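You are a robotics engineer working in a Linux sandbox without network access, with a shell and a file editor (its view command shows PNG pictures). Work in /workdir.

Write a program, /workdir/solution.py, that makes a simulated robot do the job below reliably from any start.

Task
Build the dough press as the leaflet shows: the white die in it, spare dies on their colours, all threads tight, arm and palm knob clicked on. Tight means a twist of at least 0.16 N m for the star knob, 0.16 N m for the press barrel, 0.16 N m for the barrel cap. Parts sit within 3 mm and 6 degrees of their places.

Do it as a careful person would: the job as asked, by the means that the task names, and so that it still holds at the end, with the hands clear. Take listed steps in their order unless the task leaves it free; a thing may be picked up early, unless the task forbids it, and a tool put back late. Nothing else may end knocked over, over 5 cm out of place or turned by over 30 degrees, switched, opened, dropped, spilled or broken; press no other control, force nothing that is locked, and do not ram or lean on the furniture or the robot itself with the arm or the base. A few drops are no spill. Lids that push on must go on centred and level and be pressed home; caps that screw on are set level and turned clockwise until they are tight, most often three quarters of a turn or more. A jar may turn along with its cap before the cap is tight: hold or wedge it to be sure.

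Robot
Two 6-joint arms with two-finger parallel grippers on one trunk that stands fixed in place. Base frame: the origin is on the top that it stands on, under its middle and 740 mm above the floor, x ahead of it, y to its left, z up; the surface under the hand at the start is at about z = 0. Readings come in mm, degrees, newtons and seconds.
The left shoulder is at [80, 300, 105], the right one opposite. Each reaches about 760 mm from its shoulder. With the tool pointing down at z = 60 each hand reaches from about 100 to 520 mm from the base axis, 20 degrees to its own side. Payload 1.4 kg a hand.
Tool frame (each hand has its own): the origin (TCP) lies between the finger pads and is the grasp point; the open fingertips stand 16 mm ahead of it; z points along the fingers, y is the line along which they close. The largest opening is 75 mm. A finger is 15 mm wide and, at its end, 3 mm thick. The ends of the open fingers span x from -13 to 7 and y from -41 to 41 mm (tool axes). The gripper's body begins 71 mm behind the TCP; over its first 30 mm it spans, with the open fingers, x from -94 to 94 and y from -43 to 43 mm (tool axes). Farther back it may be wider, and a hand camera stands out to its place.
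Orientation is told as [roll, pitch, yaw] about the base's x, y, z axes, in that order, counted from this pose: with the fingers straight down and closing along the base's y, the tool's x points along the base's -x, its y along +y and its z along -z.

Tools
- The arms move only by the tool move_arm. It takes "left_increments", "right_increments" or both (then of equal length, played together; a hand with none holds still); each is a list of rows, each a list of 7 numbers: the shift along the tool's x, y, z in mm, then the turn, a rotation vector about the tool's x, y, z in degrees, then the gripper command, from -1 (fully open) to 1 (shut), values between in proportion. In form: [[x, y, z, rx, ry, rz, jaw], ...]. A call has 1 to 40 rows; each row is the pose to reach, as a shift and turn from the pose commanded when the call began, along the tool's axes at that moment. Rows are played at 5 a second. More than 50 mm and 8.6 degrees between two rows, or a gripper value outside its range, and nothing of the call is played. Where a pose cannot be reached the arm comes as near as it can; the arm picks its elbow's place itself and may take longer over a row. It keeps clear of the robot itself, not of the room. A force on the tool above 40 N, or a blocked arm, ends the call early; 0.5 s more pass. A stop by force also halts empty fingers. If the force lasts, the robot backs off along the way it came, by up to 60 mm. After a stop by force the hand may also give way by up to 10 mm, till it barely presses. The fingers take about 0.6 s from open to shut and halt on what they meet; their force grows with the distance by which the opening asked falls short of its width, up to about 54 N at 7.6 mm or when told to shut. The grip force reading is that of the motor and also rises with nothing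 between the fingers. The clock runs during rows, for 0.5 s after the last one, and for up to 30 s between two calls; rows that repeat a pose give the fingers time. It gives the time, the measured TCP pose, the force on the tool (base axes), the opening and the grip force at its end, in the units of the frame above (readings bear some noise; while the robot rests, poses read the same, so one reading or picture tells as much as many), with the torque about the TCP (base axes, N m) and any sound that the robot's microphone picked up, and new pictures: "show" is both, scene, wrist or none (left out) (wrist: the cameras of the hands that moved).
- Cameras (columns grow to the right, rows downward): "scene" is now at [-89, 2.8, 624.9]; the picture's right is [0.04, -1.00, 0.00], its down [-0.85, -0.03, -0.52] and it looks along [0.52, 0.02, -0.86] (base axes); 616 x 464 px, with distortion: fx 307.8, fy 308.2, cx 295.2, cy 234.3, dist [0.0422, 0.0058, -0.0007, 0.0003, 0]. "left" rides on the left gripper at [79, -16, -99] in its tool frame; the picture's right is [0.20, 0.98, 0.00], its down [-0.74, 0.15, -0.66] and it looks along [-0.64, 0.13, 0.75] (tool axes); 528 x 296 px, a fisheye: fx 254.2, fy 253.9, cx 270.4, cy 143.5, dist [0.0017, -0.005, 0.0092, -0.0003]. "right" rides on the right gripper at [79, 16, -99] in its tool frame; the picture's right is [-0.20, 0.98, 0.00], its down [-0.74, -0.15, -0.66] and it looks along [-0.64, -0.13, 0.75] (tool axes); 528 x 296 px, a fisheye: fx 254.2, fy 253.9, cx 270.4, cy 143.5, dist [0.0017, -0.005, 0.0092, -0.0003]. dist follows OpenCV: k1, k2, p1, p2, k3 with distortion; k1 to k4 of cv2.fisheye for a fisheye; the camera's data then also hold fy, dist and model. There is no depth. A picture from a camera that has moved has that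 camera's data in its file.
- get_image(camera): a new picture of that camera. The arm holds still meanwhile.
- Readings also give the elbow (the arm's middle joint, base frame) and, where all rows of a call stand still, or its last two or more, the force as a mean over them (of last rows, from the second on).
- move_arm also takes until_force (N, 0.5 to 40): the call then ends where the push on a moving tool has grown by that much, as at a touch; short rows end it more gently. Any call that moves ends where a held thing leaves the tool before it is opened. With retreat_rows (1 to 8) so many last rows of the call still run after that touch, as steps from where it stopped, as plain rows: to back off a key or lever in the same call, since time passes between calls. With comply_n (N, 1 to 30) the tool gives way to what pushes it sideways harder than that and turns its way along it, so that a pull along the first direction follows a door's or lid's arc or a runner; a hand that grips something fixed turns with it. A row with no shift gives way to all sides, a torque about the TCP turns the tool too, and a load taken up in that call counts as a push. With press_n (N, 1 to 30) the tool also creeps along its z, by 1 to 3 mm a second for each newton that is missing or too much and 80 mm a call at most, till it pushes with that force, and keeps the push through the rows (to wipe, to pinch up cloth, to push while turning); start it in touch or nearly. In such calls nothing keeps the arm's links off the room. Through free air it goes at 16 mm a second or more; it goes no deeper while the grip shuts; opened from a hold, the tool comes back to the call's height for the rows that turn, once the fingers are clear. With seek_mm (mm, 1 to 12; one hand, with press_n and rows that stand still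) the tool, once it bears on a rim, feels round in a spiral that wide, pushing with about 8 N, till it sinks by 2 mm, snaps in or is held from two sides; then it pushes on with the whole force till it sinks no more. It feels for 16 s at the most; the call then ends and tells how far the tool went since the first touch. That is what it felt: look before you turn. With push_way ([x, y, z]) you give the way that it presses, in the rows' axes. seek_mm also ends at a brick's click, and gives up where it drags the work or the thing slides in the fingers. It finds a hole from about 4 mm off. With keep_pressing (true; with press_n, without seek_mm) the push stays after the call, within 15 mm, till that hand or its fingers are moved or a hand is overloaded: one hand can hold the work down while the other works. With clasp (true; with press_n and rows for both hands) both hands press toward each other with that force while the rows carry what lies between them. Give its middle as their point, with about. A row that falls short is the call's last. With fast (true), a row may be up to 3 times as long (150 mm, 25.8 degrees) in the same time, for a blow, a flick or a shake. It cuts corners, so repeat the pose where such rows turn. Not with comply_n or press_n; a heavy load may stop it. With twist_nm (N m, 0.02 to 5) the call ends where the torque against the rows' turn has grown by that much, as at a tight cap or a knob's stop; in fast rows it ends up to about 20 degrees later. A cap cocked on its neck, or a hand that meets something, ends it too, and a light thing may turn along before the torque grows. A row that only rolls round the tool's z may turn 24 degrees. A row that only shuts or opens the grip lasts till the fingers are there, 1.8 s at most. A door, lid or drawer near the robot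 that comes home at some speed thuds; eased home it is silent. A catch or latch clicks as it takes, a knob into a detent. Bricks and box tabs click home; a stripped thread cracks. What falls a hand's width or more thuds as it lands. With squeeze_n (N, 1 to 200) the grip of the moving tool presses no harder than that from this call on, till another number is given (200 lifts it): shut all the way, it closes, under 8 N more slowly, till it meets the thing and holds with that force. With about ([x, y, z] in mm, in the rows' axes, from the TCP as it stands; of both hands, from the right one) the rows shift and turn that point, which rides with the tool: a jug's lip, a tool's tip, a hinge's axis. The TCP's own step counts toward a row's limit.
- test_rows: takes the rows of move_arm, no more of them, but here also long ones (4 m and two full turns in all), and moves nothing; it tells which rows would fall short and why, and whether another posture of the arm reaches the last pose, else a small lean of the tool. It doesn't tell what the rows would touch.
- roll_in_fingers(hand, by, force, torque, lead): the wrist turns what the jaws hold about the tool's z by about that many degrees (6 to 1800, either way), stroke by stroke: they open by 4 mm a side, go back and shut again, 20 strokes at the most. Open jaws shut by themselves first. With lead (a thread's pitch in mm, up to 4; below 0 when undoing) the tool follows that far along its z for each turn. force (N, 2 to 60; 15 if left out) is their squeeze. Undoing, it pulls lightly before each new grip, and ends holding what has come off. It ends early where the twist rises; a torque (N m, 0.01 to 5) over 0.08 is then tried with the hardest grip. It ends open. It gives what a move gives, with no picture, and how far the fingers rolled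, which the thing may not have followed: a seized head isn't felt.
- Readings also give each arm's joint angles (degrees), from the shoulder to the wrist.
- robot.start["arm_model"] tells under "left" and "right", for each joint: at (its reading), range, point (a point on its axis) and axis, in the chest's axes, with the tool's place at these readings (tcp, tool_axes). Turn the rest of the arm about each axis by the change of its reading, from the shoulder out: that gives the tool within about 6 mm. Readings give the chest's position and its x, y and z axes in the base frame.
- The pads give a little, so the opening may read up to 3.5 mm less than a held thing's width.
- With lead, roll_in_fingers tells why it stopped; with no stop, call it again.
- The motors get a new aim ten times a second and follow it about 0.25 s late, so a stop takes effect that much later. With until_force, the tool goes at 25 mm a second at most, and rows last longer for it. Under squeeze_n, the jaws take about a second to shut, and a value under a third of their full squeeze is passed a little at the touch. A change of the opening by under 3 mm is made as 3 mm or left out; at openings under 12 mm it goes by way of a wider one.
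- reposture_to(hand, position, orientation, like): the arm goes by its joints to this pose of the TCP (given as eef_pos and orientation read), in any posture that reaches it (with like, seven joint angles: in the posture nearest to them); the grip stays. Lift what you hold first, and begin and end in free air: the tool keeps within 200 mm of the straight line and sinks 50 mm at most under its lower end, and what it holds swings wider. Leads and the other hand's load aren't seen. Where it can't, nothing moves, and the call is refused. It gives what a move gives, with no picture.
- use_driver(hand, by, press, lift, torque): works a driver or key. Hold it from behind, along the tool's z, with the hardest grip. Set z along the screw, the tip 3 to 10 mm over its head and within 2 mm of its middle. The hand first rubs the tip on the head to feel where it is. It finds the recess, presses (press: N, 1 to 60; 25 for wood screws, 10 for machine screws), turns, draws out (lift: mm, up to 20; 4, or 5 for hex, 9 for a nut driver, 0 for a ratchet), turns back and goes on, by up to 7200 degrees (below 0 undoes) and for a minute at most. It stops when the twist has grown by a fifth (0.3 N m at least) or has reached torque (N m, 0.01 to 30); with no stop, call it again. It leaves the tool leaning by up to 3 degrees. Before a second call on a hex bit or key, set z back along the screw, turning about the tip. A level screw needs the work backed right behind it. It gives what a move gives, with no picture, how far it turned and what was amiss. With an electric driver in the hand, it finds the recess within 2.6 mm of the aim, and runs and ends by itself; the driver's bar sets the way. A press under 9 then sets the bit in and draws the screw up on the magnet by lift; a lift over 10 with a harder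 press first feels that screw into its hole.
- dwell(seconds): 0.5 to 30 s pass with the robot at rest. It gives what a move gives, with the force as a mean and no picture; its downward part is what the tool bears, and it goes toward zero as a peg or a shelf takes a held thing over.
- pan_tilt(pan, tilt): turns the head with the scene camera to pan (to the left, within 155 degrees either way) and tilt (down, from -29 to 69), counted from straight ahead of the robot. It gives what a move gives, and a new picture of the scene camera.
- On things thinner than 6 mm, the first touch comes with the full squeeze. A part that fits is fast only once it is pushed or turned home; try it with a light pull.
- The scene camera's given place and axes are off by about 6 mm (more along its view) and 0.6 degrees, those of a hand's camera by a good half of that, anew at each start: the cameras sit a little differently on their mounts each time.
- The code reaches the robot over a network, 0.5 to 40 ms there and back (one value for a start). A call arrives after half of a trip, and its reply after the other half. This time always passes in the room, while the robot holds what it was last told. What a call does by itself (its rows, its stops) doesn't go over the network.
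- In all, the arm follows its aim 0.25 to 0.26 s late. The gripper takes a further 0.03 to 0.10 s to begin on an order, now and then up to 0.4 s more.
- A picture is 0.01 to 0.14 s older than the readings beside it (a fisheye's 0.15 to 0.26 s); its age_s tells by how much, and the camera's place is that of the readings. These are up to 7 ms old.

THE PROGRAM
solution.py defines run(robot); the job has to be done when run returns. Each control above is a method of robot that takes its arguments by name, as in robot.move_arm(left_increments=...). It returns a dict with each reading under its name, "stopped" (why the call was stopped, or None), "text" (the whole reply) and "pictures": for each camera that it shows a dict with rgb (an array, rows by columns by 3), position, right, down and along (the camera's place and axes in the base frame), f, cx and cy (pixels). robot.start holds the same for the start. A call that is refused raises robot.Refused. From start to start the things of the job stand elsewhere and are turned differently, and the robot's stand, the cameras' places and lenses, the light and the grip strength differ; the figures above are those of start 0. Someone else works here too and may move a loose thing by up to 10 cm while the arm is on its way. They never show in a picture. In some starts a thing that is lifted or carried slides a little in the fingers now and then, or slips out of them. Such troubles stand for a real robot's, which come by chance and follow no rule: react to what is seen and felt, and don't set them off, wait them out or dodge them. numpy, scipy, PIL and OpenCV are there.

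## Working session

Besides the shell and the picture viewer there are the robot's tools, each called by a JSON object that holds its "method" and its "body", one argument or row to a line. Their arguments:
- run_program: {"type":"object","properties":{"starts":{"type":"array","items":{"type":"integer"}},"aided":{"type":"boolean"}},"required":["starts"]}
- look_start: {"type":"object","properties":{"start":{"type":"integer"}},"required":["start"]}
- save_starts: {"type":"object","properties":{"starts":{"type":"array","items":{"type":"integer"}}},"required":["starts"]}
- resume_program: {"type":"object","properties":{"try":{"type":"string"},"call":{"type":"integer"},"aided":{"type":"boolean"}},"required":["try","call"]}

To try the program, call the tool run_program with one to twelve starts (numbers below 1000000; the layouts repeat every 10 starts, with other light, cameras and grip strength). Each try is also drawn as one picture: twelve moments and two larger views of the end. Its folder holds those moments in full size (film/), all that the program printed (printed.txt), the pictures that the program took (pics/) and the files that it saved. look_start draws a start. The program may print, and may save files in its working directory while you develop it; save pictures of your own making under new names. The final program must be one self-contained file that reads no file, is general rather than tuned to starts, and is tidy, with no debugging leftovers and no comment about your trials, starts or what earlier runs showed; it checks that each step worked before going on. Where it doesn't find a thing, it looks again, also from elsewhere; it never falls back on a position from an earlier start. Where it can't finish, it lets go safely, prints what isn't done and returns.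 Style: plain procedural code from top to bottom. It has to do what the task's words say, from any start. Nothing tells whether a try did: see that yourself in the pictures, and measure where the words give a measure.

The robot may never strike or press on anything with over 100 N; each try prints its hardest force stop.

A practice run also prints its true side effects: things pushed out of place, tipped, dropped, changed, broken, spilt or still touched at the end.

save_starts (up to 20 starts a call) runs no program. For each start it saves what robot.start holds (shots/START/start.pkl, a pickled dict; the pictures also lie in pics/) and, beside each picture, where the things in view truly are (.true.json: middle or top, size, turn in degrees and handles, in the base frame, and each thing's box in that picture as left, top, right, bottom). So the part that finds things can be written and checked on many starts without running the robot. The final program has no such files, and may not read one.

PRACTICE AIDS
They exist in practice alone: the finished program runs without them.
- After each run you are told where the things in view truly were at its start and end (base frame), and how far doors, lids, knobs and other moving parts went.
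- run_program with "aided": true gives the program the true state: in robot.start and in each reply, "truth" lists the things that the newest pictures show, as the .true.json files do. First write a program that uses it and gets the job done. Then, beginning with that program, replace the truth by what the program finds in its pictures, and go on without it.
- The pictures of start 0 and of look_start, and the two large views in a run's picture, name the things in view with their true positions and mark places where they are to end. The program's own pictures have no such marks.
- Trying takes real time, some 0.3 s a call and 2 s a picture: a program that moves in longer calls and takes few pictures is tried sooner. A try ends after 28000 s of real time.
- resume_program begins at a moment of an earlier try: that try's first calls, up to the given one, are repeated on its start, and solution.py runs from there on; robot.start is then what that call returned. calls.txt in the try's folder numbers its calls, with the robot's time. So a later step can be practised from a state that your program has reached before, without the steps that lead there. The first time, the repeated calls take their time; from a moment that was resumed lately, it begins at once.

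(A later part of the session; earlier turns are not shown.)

View /tmp/a.png

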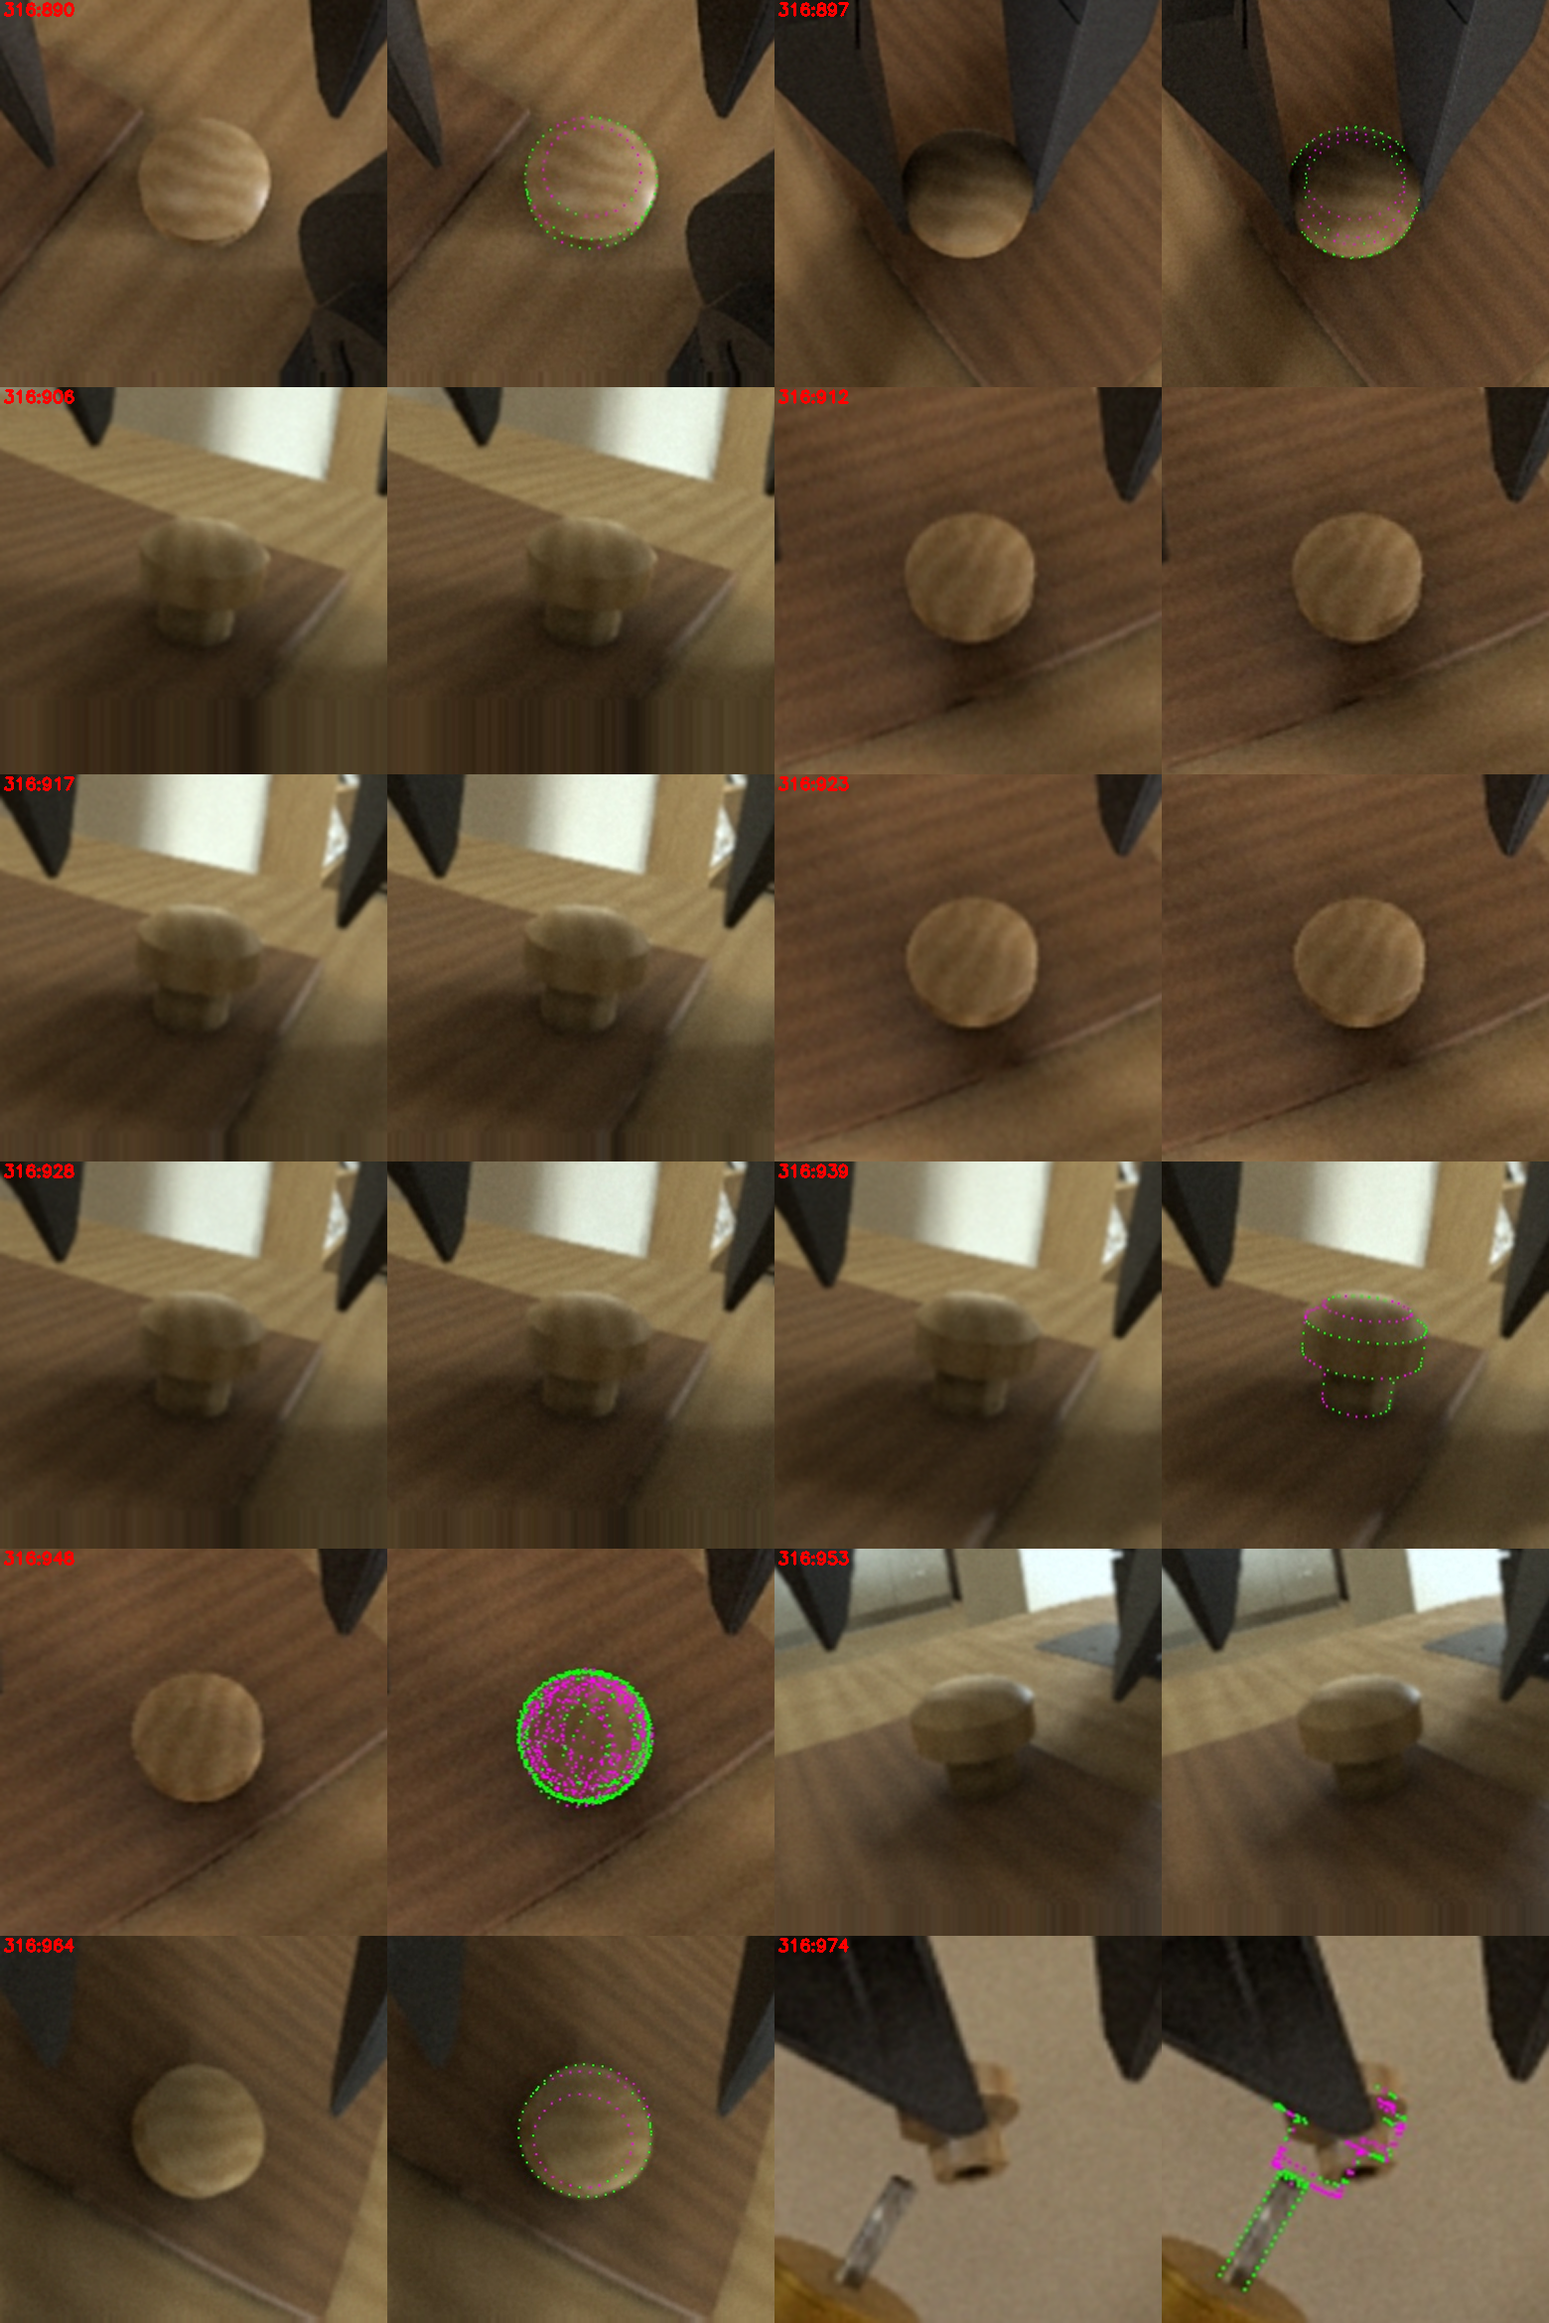

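```bash
cd /workdir; wc -l src/*.py; cat src/70_handle.py
```

```text
   131 src/10_geometry.py
   160 src/20_shapes.py
   171 src/30_vision.py
   171 src/40_belief.py
   111 src/45_look.py
   306 src/47_find.py
   115 src/50_room.py
   147 src/55_motion.py
   195 src/60_plan.py
   144 src/65_seek.py
   289 src/70_handle.py
   138 src/80_run.py
  2078 total
# ---------------------------------------------------------------- taking and leaving parts

def hand_over(name, to, cov):
    """From now on the thing goes with another."""
    T, _, known = relative(name, to)
    believe(name, T, known + cov, to)


def aim(name, pose):
    """The tool pose that brings a held part to a pose."""
    return pose @ inv(JOB['things'][name]['pose'])


def grasp(name, hand, grip):
    """Closes a hand on a part, unless a look from near shows that this grip will not do; tells whether it did."""
    park(other_hand(hand))
    JOB[hand]['opening'] = 75.0
    doubt(name, spread(1.5, 1))
    ready = backed_off(name, grip['pose'])
    leeway = about_middle(name, where(name), 2 * LEVEL) if lean(where(name)) > 45 else spread(5, 7)
    for share in (1, 0.3, 0.1):
        travel(hand, joints_for(hand, where(name) @ ready), 3)
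        picture = look(hand)
        if not spot(name, picture, (0, share * leeway)):
            dismiss(name)
            scan(picture, [name])
            return False
        if loose(name) and handling_costs(hand, name, where(name)[None], grip['pose'], 30)[0] >= BARRED:
            return False
        if norm((where(name) @ ready - where(hand))[:3, 3]) < 9:
            break
    if napkin_gap(middle_of(name)) < 70:
        risk = cloth_risk(name, where(name) @ grip['pose'])
        chart_napkin(picture)
        if cloth_risk(name, where(name) @ grip['pose']) > max(risk + 2, 7):
            return False
    JOB[hand]['opening'] = wide(name)
    glide(hand, where(name) @ ready @ shift(z=12), rest=1)
    for short in (4.5, 0):
        glide(hand, where(name) @ grip['pose'] @ shift(z=-short))
    settle(hand, where(name) @ grip['pose'], 1.8, 1.4)
    width = set_jaws(hand, 0)
    if not -5 < width - grip['width'] < 3:
        doubt(name, SLID)
        raise RuntimeError('missed the %s' % name)
    JOB[hand].update({'held width': width, 'grip': grip['pose'], 'taken at': [where(name)] * loose(name)})
    JOB['fallen'].discard(name)
    JOB['not at'].pop(name, None)
    off = untwist(relative(name, hand)[0] @ grip['pose']) * (1, 0, 1, 0, 1, 0)
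    carry = adjoint(grip['pose'] @ shift(z=grip['depth']))
    believe(name, twist(off) @ inv(grip['pose']), carry @ spread((1.5, 0.3, 1.5), (0.6, 2.5, 1.5)) @ carry.T, hand)
    return True


def let_go(name, hand, on, cov):
    grip = inv(JOB['things'][name]['pose'])
    hand_over(name, on, cov)
    JOB['last'][name] = middle_of(name)[:2]
    set_jaws(hand, wide(name))
    draw_back(hand, where(name) @ backed_off(name, grip), 3)


def study(name, hand, *more):
    """Looks at a part and at what it is to go on, with both hands' cameras and any more; tells whether the part is seen."""
    doubt(name, spread(0.3, 0.3))
    pictures, press_seen = [look(camera) for camera in (hand, other_hand(hand), *more)], []
    for picture in pictures:
        press_seen.append(spot('stand', picture, (0, NUDGED)))
        press_seen += [spot(other, picture) for other in ('press arm', 'barrel', 'plunger') if other in JOB['done']]
    if False in press_seen and True not in press_seen and not spot('stand', look('scene'), (0, NUDGED)):
        raise RuntimeError('the stand is not where it was')
    return follow(name, pictures)


def offset(name):
    """A part's place over its seat."""
    return (inv(seat_of(name)) @ where(name))[:3, 3]


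def note_fall(name):
    """A part that left the fingers over its seat has dropped on to that; elsewhere it has to be looked for."""
    parent, seat, rims, fastening = STEPS[name]
    if norm(offset(name)[:2]) > 6:
        JOB['fallen'].add(name)
        lose(name)
    else:
        height = 0 if fastening == 'laid' else min(offset(name)[2], rims[-1][0] - 2)
        believe(name, seat @ shift(z=height), spread((2, 2, 5), 4), parent)


def set_down(name, hand, place):
    park(other_hand(hand))
    grip = inv(JOB['things'][name]['pose'])
    places = place @ turn('z', turns_of(name, 10))
    place = places[handling_costs(hand, name, places, grip, 30).argmin()]
    travel(hand, joints_for(hand, aim(name, shift(z=25) @ place)), 3)
    follow(name, [look(hand)])
    glide(hand, aim(name, shift(z=5) @ place), rest=0)
    glide(hand, aim(name, shift(z=-2.5) @ place), 3)
    landed = shift(*(where(name) - place)[:2, 3]) @ place
    let_go(name, hand, None, spread(1, 1))
    believe(name, landed, about_middle(name, landed, LEVEL))


def over_seat(name, heading, height, aside=(0, 0, 0)):
    return aim(name, shift(*aside) @ seat_of(name) @ turn('z', heading) @ shift(z=height))


RASTER = [(0, 0)] + [(out, across * (-1) ** k) for k, (out, across) in enumerate(
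    [(0, 1.5), (0, 1.5), (0.7, 1.5), (0.7, 2), (-0.7, 2), (-0.7, 2), (-1.4, 2), (-1.4, 2.5), (0, 2.5), (1.4, 2.5), (1.4, 2.5),
     (2.1, 2.5), (2.1, 3), (0.7, 3), (-0.7, 3), (-2.1, 3), (-2.1, 3), (-2.8, 3), (0, 3), (2.8, 3)])]


def feel_in(name, hand, heading, rim, sink):
    """Lowers the part past a rim; if it bears on it, slides it lightly to and fro till it sinks.

    A die needs only to be centred: the fingertips may bear on the rim, and it drops in when it is let go.
    """
    if offset(name)[2] > rim + 4:
        glide(hand, over_seat(name, heading, rim + 3), 8, rest=3)
        study(name, hand)
    settle(hand, over_seat(name, heading, rim + 2), 0.6, 1.5)
    glide(hand, over_seat(name, heading, rim - 4.5), 2, rest=3, force=(0, 0, -0.3))
    outward = unit((seat_of(name) - shift(60, 300 * SIDE[hand]))[:3, 3] * (1, 1, 0))
    drag = 0.8
    for k, (out, across) in enumerate(RASTER):
        study(name, hand)
        sunk, astray = offset(name)[2] < rim - sink, norm(offset(name)[:2])
        if sunk and astray > 6:
            break
        if sunk or SHAPES[name] is DIE and k > 2 and astray < 1:
            return
        aside = out * outward + across * np.cross([0, 0, 1], outward)
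        way = unit((seat_of(name)[:3, 3] + aside - where(name)[:3, 3]) * (1, 1, 0))
        glide(hand, over_seat(name, heading, offset(name)[2] - 2, aside), 2, rest=3, force=drag * way - (0, 0, 1))
        drag = np.clip(drag + 0.15 * (seat_of(name)[:3, 3] + aside - where(name)[:3, 3]) @ way, 0, 3)
    raise RuntimeError('the %s does not go in' % name)


def press(hand, force, rest=2):
    return glide(hand, shift(z=-0.5 * np.sign(force)) @ where(hand), rest=rest, force=(0, 0, -force))


def holder_of(name):
    return JOB['things'][name]['on'] if JOB['things'][name]['on'] in SIDE else None


def bring(name):
    """Takes a part, by way of the table if need be, into a hand that can seat it."""
    folds = 0
    for _ in range(10):
        if holder_of(name):
            return holder_of(name)
        seek(name)
        doubtful = fallen(name) or name in JOB['not at'] or lean(where(name)) > 5 or napkin_gap(middle_of(name)) < 70
        covered = doubtful and look_closely(name)
        hand, grip, place = plan(name)
        if folds < 3 and (covered or cloth_risk(name, where(name) @ grip['pose']) > 7):
            folds += 1
            fold_napkin(middle_of(name)[:2])
            continue
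        if grasp(name, hand, grip):
            draw_back(hand, shift(z=30) @ where(hand), 0)
            if place is not None:
                set_down(name, hand, place)
    raise RuntimeError('could not get a good grip on the %s' % name)


def observe(name, hand, height):
    """Has the other hand watch a part's seat; tells whether the part is seen."""
    lowered = shift(z=-offset(name)[2]) @ where(hand)
    postures = list(joints_for(hand, np.array([where(hand), lowered, lowered @ shift(z=-40)])))
    placed = watch(other_hand(hand), seat_of(name)[:3, 3] + (0, 0, height), [name, STEPS[name][0]], hand + ' camera', others=postures)
    return study(name, hand) if placed else study(name, hand, 'scene')


def line_up(name, hand):
    """Brings the held part over its seat; returns the turn in which it is to go on."""
    costs = seating_costs(hand, name, inv(JOB['things'][name]['pose'])[None])[0]
    if costs.min() >= BARRED:
        put_aside(hand)
        raise RuntimeError('the %s cannot be seated with this grip' % name)
    heading = turns_of(name, 10)[np.argmin(costs + whim(len(costs)))]
    JOB['snapped'] = False
    travel(hand, joints_for(hand, over_seat(name, heading, hover(name))), 3)
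    observe(name, hand, np.mean(STEPS[name][2], 0)[0])
    return heading


def put_aside(hand):
    """Sets down what a hand holds, at a free place or else where it was taken."""
    name, held = load_of(hand)
    for places in (free_places(name) + free_places(name, True), JOB[hand]['taken at']):
        costs = [handling_costs(hand, name, place @ turn('z', turns_of(name, 10)), inv(held), 30).min() + lean(place) / 3
                 for place in places]
        if places and min(costs) < BARRED:
            return set_down(name, hand, places[np.argmin(costs)])
    raise RuntimeError('found no place for the %s' % name)


def lay_in(name, hand, heading):
    glide(hand, over_seat(name, heading, -1.5), 8)
    let_go(name, hand, STEPS[name][0], spread(1.5, 1.5))


def click_on(name, hand, heading):
    """Presses ever harder till the part is heard to snap on."""
    glide(hand, over_seat(name, heading, max(0, offset(name)[2] - 5)), 3, rest=0)
    for force in (5, 10, 16, 22, 28, 34):
        press(hand, force)
        if JOB['snapped']:
            break
    relax(hand)
    let_go(name, hand, STEPS[name][0], spread(1.5, 1.5))
    doubt('stand', NUDGED / 4)
    if not JOB['snapped']:
        raise RuntimeError('the %s does not click on' % name)
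    print('the %s clicked on' % name)


PITCHES = {'star knob': 1.25, 'barrel': 2.0, 'barrel cap': 2.0}
FIRM = 0.5


def swing(name, hand, grip, headings, heights, pace=56, **options):
    """Turns the tool about the seat's axis, from one heading and height to another."""
    poses = seat_of(name) @ turn('z', np.linspace(*headings, 30)) @ shift(z=np.linspace(*heights, 30)) @ grip
    return steer(hand, paced(hand, joints_for(hand, poses), pace), **options)


def stroke_ends(name, hand, grip, heading):
    """The headings between which the hand can turn the part, with a little left over for tightening it."""
    ends = []
    for way in (1, -1):
        headings = heading + way * np.arange(0, 220, 5.0)
        poses = seat_of(name) @ turn('z', headings) @ shift(z=[[0], [8]]) @ grip
        costs = strain_of(hand, poses[..., None, :, :], wide(name), name).max(0)
        ends.append(headings[max(0, np.cumprod(costs < 15).sum() - 1)])
    return ends[0], ends[1] + 5


def screw_on(name, hand, heading):
    """Turns the part in strokes till the twist rises, and then makes sure that it is tight."""
    parent, seat = STEPS[name][:2]
    press(hand, 2)
    press(hand, 4, 3)
    study(name, hand)
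    park(other_hand(hand))
    grip, height = inv(JOB['things'][name]['pose']), offset(name)[2]
    believe(name, seat @ shift(z=height), spread((0.4, 0.4, 2), 0.7), parent)
    first, last = stroke_ends(name, hand, JOB[hand]['grip'], heading)
    start, torque, droop, to_go = heading, 0, 0, 2.2 * 360 * max(height, 4) / PITCHES[name]
    for stroke in itertools.count():
        if set_jaws(hand, 0, 22) < JOB[hand]['held width'] - 6:
            raise RuntimeError('missed the %s' % name)
        droop = np.clip(droop + 0.6 * (height - (inv(seat_of(name)) @ where(hand) @ inv(grip))[2, 3]), -2, 7)
        lower = max(0, height - PITCHES[name] * (start - last) / 360)
        reply = swing(name, hand, grip, (start, last), (height, lower), 22, rest=1, force=(0, 0, -(stroke < 2)), twist_nm=0.3)
        held = inv(seat_of(name)) @ where(hand) @ inv(grip)
        end = last + (angle(held[1, 0], held[0, 0]) - last + 90) % 360 - 90
        height, to_go = np.interp(end, (last, start), (lower, height)), to_go - max(start - end, 40)
        if reply['stopped'] or reply[hand + '_wrist_torque'][2] > 0.25:
            set_jaws(hand, 0)
            for _ in range(6):
                reply = swing(name, hand, grip, (end, end - 1.5), (height, height))
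                end, torque = end - 1.5, reply[hand + '_wrist_torque'][2]
                if torque > FIRM:
                    break
            relax(hand)
        set_jaws(hand, wide(name))
        if torque > FIRM or to_go < 0:
            break
        start, grip = first, JOB[hand]['grip']
        swing(name, hand, grip, (end, start), (height, height + droop))
        settle(hand, seat_of(name) @ turn('z', start) @ shift(z=height + droop) @ grip, 2, 1.5)
        relax(hand)
    swing(name, hand, grip, (end, heading), (height, height), rest=0)
    draw_back(hand, seat_of(name) @ turn('z', heading) @ shift(z=height) @ backed_off(name, grip), 3)
    JOB['things'][name]['pose'] = seat @ shift(z=height)
    doubt('stand', NUDGED / 4)
    if torque < FIRM:
        raise RuntimeError('the %s does not get tight' % name)
    print('the %s is tight: %.2f N m at the wrist' % (name, torque))
    observe(name, hand, SHAPES[name]['middle'][2] / 2)


FASTEN = {'laid': lay_in, 'clicked': click_on, 'screwed': screw_on}
```

```bash
cd /workdir; cat src/80_run.py src/65_seek.py
```

```text
# ---------------------------------------------------------------- the job

def engaged(name):
    """Whether a part is past the last rim on its way, and only has to be made fast."""
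    parent, _, rims, fastening = STEPS[name]
    return fastening != 'laid' and JOB['things'][name]['on'] == parent and norm(offset(name)[:2]) < 3 and offset(name)[2] < rims[-1][0] - 1


def take_hold_again(name):
    """Grips a part on its seat; returns the hand and the part's turn."""
    costs = {hand: seating_costs(hand, name, column(name, 'pose')) + (2 * column(name, 'cost') + column(name, 'seating'))[:, None]
             for hand in SIDE}
    hand = min(SIDE, key=lambda hand: costs[hand].min())
    style, k = np.unravel_index(costs[hand].argmin(), costs[hand].shape)
    heading = turns_of(name, 10)[k]
    JOB['things'][name]['pose'] = STEPS[name][1] @ turn('z', heading) @ shift(z=offset(name)[2])
    if costs[hand].min() >= BARRED or not grasp(name, hand, GRIPS[name][style]):
        raise RuntimeError('cannot take hold of the %s again' % name)
    return hand, heading


def seated(name):
    """Whether a part is within the tolerances. It cannot sink into its seat, so what seems to lie lower counts less."""
    T, allowed = inv(seat_of(name)) @ where(name), 2.4 + 0.3 * JOB['tries']
    return max(norm(T[:2, 3]), T[2, 3], -T[2, 3] / 2, lean(T) / 1.4 + min(T[2, 3], 0)) < allowed


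def check_seat(name, hand):
    """Makes sure that a part that was let go sits in its place; in doubt it is looked at from elsewhere."""
    parent, seat = STEPS[name][:2]
    if not study(name, hand) or not seated(name):
        doubt(name, spread(1, 2))
        watch(hand, middle_of(name), [name, parent], other_hand(hand) + ' camera')
        if not study(name, hand, 'scene'):
            JOB['fallen'].add(name)
            find_anew([name], look('scene'))
            raise RuntimeError('the %s is not seen in its place' % name)
    if not seated(name):
        raise RuntimeError('the %s is not in its place' % name)
    T = inv(seat_of(name)) @ where(name)
    believe(name, seat @ turn('z', angle(T[1, 0], T[0, 0])), spread(0.4, (0.4, 0.4, 0.7)), parent)


def surround(name):
    """Brings both cameras to a part that may lie in its seat after all; returns the hand that looks from above."""
    parent, seat = STEPS[name][:2]
    believe(name, seat, spread(2, 3), parent)
    hand = 'left' if middle_of(name)[1] > 0 else 'right'
    if not watch(hand, middle_of(name), [name, parent]):
        raise RuntimeError('cannot get a view of the %s' % name)
    watch(other_hand(hand), middle_of(name), [name, parent], hand + ' camera')
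    return hand


def fit_part(name):
    parent, _, rims, fastening = STEPS[name]
    near_seat = JOB['things'][name]['on'] == parent and norm(offset(name)) < 6
    if fastening == 'laid' and near_seat and JOB['tries'] % 2:
        hand = surround(name)
    elif engaged(name):
        hand, heading = take_hold_again(name)
        FASTEN[fastening](name, hand, heading)
    else:
        hand = bring(name)
        heading = line_up(name, hand)
        for rim, sink in rims:
            feel_in(name, hand, heading, rim, sink)
        FASTEN[fastening](name, hand, heading)
    check_seat(name, hand)
    JOB['done'].append(name)


def withdraw(hand):
    """Gets a hand clear of the work: a held part goes straight up, empty fingers open and go straight back."""
    load = load_of(hand)
    if abs(posture(hand) - PARKED).max() < 8:
        return
    relax(hand)
    if load:
        over = offset(load[0])
        draw_back(hand, shift(z=max(10, hover(load[0]) - over[2]) if norm(over[:2]) < 15 else 10) @ where(hand), 2)
    else:
        set_jaws(hand, min(75, JOB['reading'][hand + '_opening'] + 18))
        if room(hand, posture(hand), JOB[hand]['opening']) < 20:
            draw_back(hand, where(hand) @ shift(z=-45), 2)
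    park(hand)


def attempt(action, *arguments):
    """Carries out an action; tells whether it went well."""
    try:
        action(*arguments)
    except (RuntimeError, ValueError, JOB['robot'].Refused) as trouble:
        print('trouble:', trouble)
        return False
    return True


def persist(action, *arguments):
    """Tries an action several times, with the hands withdrawn and the table looked over in between."""
    for tries in range(6):
        JOB['tries'] = tries
        if attempt(action, *arguments):
            JOB['tries'] = 0
            return True
        for hand in 2 * sorted(SIDE, key=lambda hand: bool(load_of(hand))):
            attempt(withdraw, hand)
            forget_bends(hand, 0.07)
        attempt(survey)
        for hand in SIDE:
            if load_of(hand) and tries > 1:
                attempt(put_aside, hand)
            if not load_of(hand) and tries in (2, 4):
                forget_bends(hand, 0.4)
                attempt(calibrate, hand)
    return False


def run(robot):
    JOB.update(robot=robot, reading=robot.start)
    start_belief()
    for hand in SIDE:
        spot(hand, take_in(hand, robot.start['pictures'][hand]))
    picture = take_in('scene', robot.start['pictures']['scene'])
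    for names in (FIXTURES[:1], FIXTURES):
        scan(picture, names)
    going = persist(survey) and all(persist(calibrate, hand) for hand in ('right', 'left'))
    for _ in range(len(STEPS) + 5):
        review(look('scene'))
        to_do = [name for name in STEPS if name not in JOB['done']]
        if not going or not to_do:
            break
        going = persist(fit_part, to_do[0])
    for hand in SIDE:
        if load_of(hand):
            attempt(put_aside, hand)
        attempt(park, hand)
    print('not done: ' + ', '.join(to_do) if to_do else 'the dough press is built')
# ---------------------------------------------------------------- keeping track of the table

def find_anew(names, picture):
    """Looks for things afresh; those that the picture does not show are taken to be where they were."""
    before = {name: (thing['pose'], JOB['cov'][thing['rows'], thing['rows']].copy(), thing['on'])
              for name, thing in JOB['things'].items() if name in names}
    last = dict(JOB['last'])
    for name in names:
        lose(name)
    scan(picture, names)
    JOB['last'] = last
    for name in names:
        if lost(name) or name in JOB['done'] and norm(offset(name)[:2]) < 12:
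            believe(name, *before[name])
        elif name in JOB['done']:
            JOB['done'].remove(name)


def follow_stand(picture):
    if spot('stand', picture, (0, NUDGED)) is False:
        find_anew(['stand'], picture)


def review(picture):
    """Follows the loose things that are no longer where they were."""
    follow_stand(picture)
    movable = [name for name in known_things() if loose(name) or name in (*FIXTURES[1:], *POCKETS) and not holder_of(name)]
    fits = {name: match(name, picture, spread(1.5, 1.5)) for name in movable}
    find_anew([name for name, seen in fits.items() if seen and seen['amount'] > 25 and seen['match'] < 0.55], picture)


def turn_head(pan, tilt):
    return take_in('scene', act('pan_tilt', pan=float(pan), tilt=float(tilt))['pictures']['scene'])


def look_over(picture):
    """Finds all that is lost in a picture of the head camera."""
    review(picture)
    scan(picture, ['stand'])
    if not lost('stand'):
        scan(picture, FIXTURES)
        scan(picture, STEPS)


def survey():
    """Raises the arms and looks over the whole table; the head ends facing the stand."""
    for hand in SIDE:
        park(hand)
    picture = turn_head(25, 58)
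    look_over(picture)
    chart_walls(picture)
    chart_napkin(picture)
    if any(map(lost, SHAPES)):
        look_over(turn_head(-22, 60))
    if lost('stand'):
        raise RuntimeError('the stand is not to be seen')
    look_over(turn_head(angle(*(middle_of('stand') - where('head')[:3, 3])[1::-1]) - 8, 57))


def calibrate(hand):
    """Learns an arm's errors by looking at the stand from two places; the head camera tells if that was moved meanwhile."""
    park(other_hand(hand))
    for along, near in ((-100, 260), (70, 200)):
        for point in apply(where('stand'), np.array([(way * along * SIDE[hand], 0, PLATE_TOP) for way in (1, 0, -1)])):
            if watch(hand, point, ['stand'], hand + ' camera' if near < 250 else None, near):
                break
        follow_stand(look('scene'))
        picture = look(hand)
        if not spot('stand', picture):
            forget_bends(hand, 1)
            raise RuntimeError('the %s hand does not see the stand where it was' % hand)
        spot(hand + ' board', picture, least=0.6)


def fold_napkin(near):
    """Pinches the napkin's edge next to a place, if a hand gets there, and lays it back towards the napkin's middle."""
    cloth = JOB['napkin']
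    edge = cloth[norm(cloth - near, axis=1).argmin()]
    way = np.r_[unit(cloth.mean(0) - edge), 0]
    inward, headings, tilts = (a.ravel() for a in np.meshgrid((35, 45, 55), np.arange(0, 360, 15), np.arange(0, 61, 10)))
    tips = shift(*edge, 1.5 + 5 * np.sin(np.radians(tilts))) @ shift(*np.outer(way, inward))
    pinch = tips @ turn('z', headings) @ turn('y', -tilts) @ DOWN @ shift(z=-TIP)
    stops = shift(*(np.outer((0, 0, 60, 60, 60), way) + np.outer((0, 60, 55, 30, 95), (0, 0, 1))).T) @ pinch[:, None]
    hand = 'left' if edge[1] > 0 else 'right'
    costs = strain_of(hand, stops, 44) + (tilts / 30) ** 2 + ((inward - 40) / 12) ** 2 + whim(len(tilts))
    if costs.min() >= BARRED:
        return
    pinch, above, carried, laid, clear = stops[costs.argmin()]
    park(other_hand(hand))
    JOB[hand]['opening'] = 44.0
    travel(hand, joints_for(hand, above))
    glide(hand, pinch, 8, force=(0, 0, -1))
    if set_jaws(hand, 0, 20) < 20:
        glide(hand, above, rest=0)
        glide(hand, carried, rest=0)
        glide(hand, laid)
        above = clear
    set_jaws(hand, 55)
    glide(hand, above, rest=0)
    JOB['napkin'] = NOWHERE[None, :2, 3]
    survey()


def look_closely(name):
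    """Has a hand's camera find out how a part lies; tells whether the napkin lies on it."""
    hand = 'left' if middle_of(name)[1] > 0 else 'right'
    park(other_hand(hand))
    if not watch(hand, middle_of(name), [name], near=220):
        return False
    picture = look(hand)
    if napkin_gap(middle_of(name)) < 70:
        spot(name, picture)
        chart_napkin(picture)
        if napkin_share(name, picture) > 0.17:
            return True
    find_anew([name], picture)
    return False


def seek(name):
    """Finds a lost part: with the head camera, then with the hands' cameras, and at last under the napkin."""
    if lost(name):
        survey()
    if lost(name) and not fallen(name) and (name in JOB['last'] or name in JOB['not at'] or JOB['tries']):
        JOB['fallen'].add(name)
        survey()
    for aside in ((170, -110), (170, 110), (-90, 140), (-90, -140)):
        point = np.r_[np.clip(expected(name) + aside, TABLE[0] + 100, JOB['walls'] - 130), 10]
        hand = 'left' if point[1] > 0 else 'right'
        if lost(name):
            park(other_hand(hand))
        if lost(name) and watch(hand, point, [], near=270):
            picture = look(hand)
            spot('stand', picture, (0, NUDGED))
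            scan(picture, [name])
    if lost(name) and JOB['not at'].pop(name, None) and JOB['tries'] % 2:
        survey()
    for _ in range(3):
        if lost(name) and napkin_gap(expected(name)) < 280:
            fold_napkin(expected(name))
    if lost(name):
        raise RuntimeError('the %s is not to be found' % name)
```

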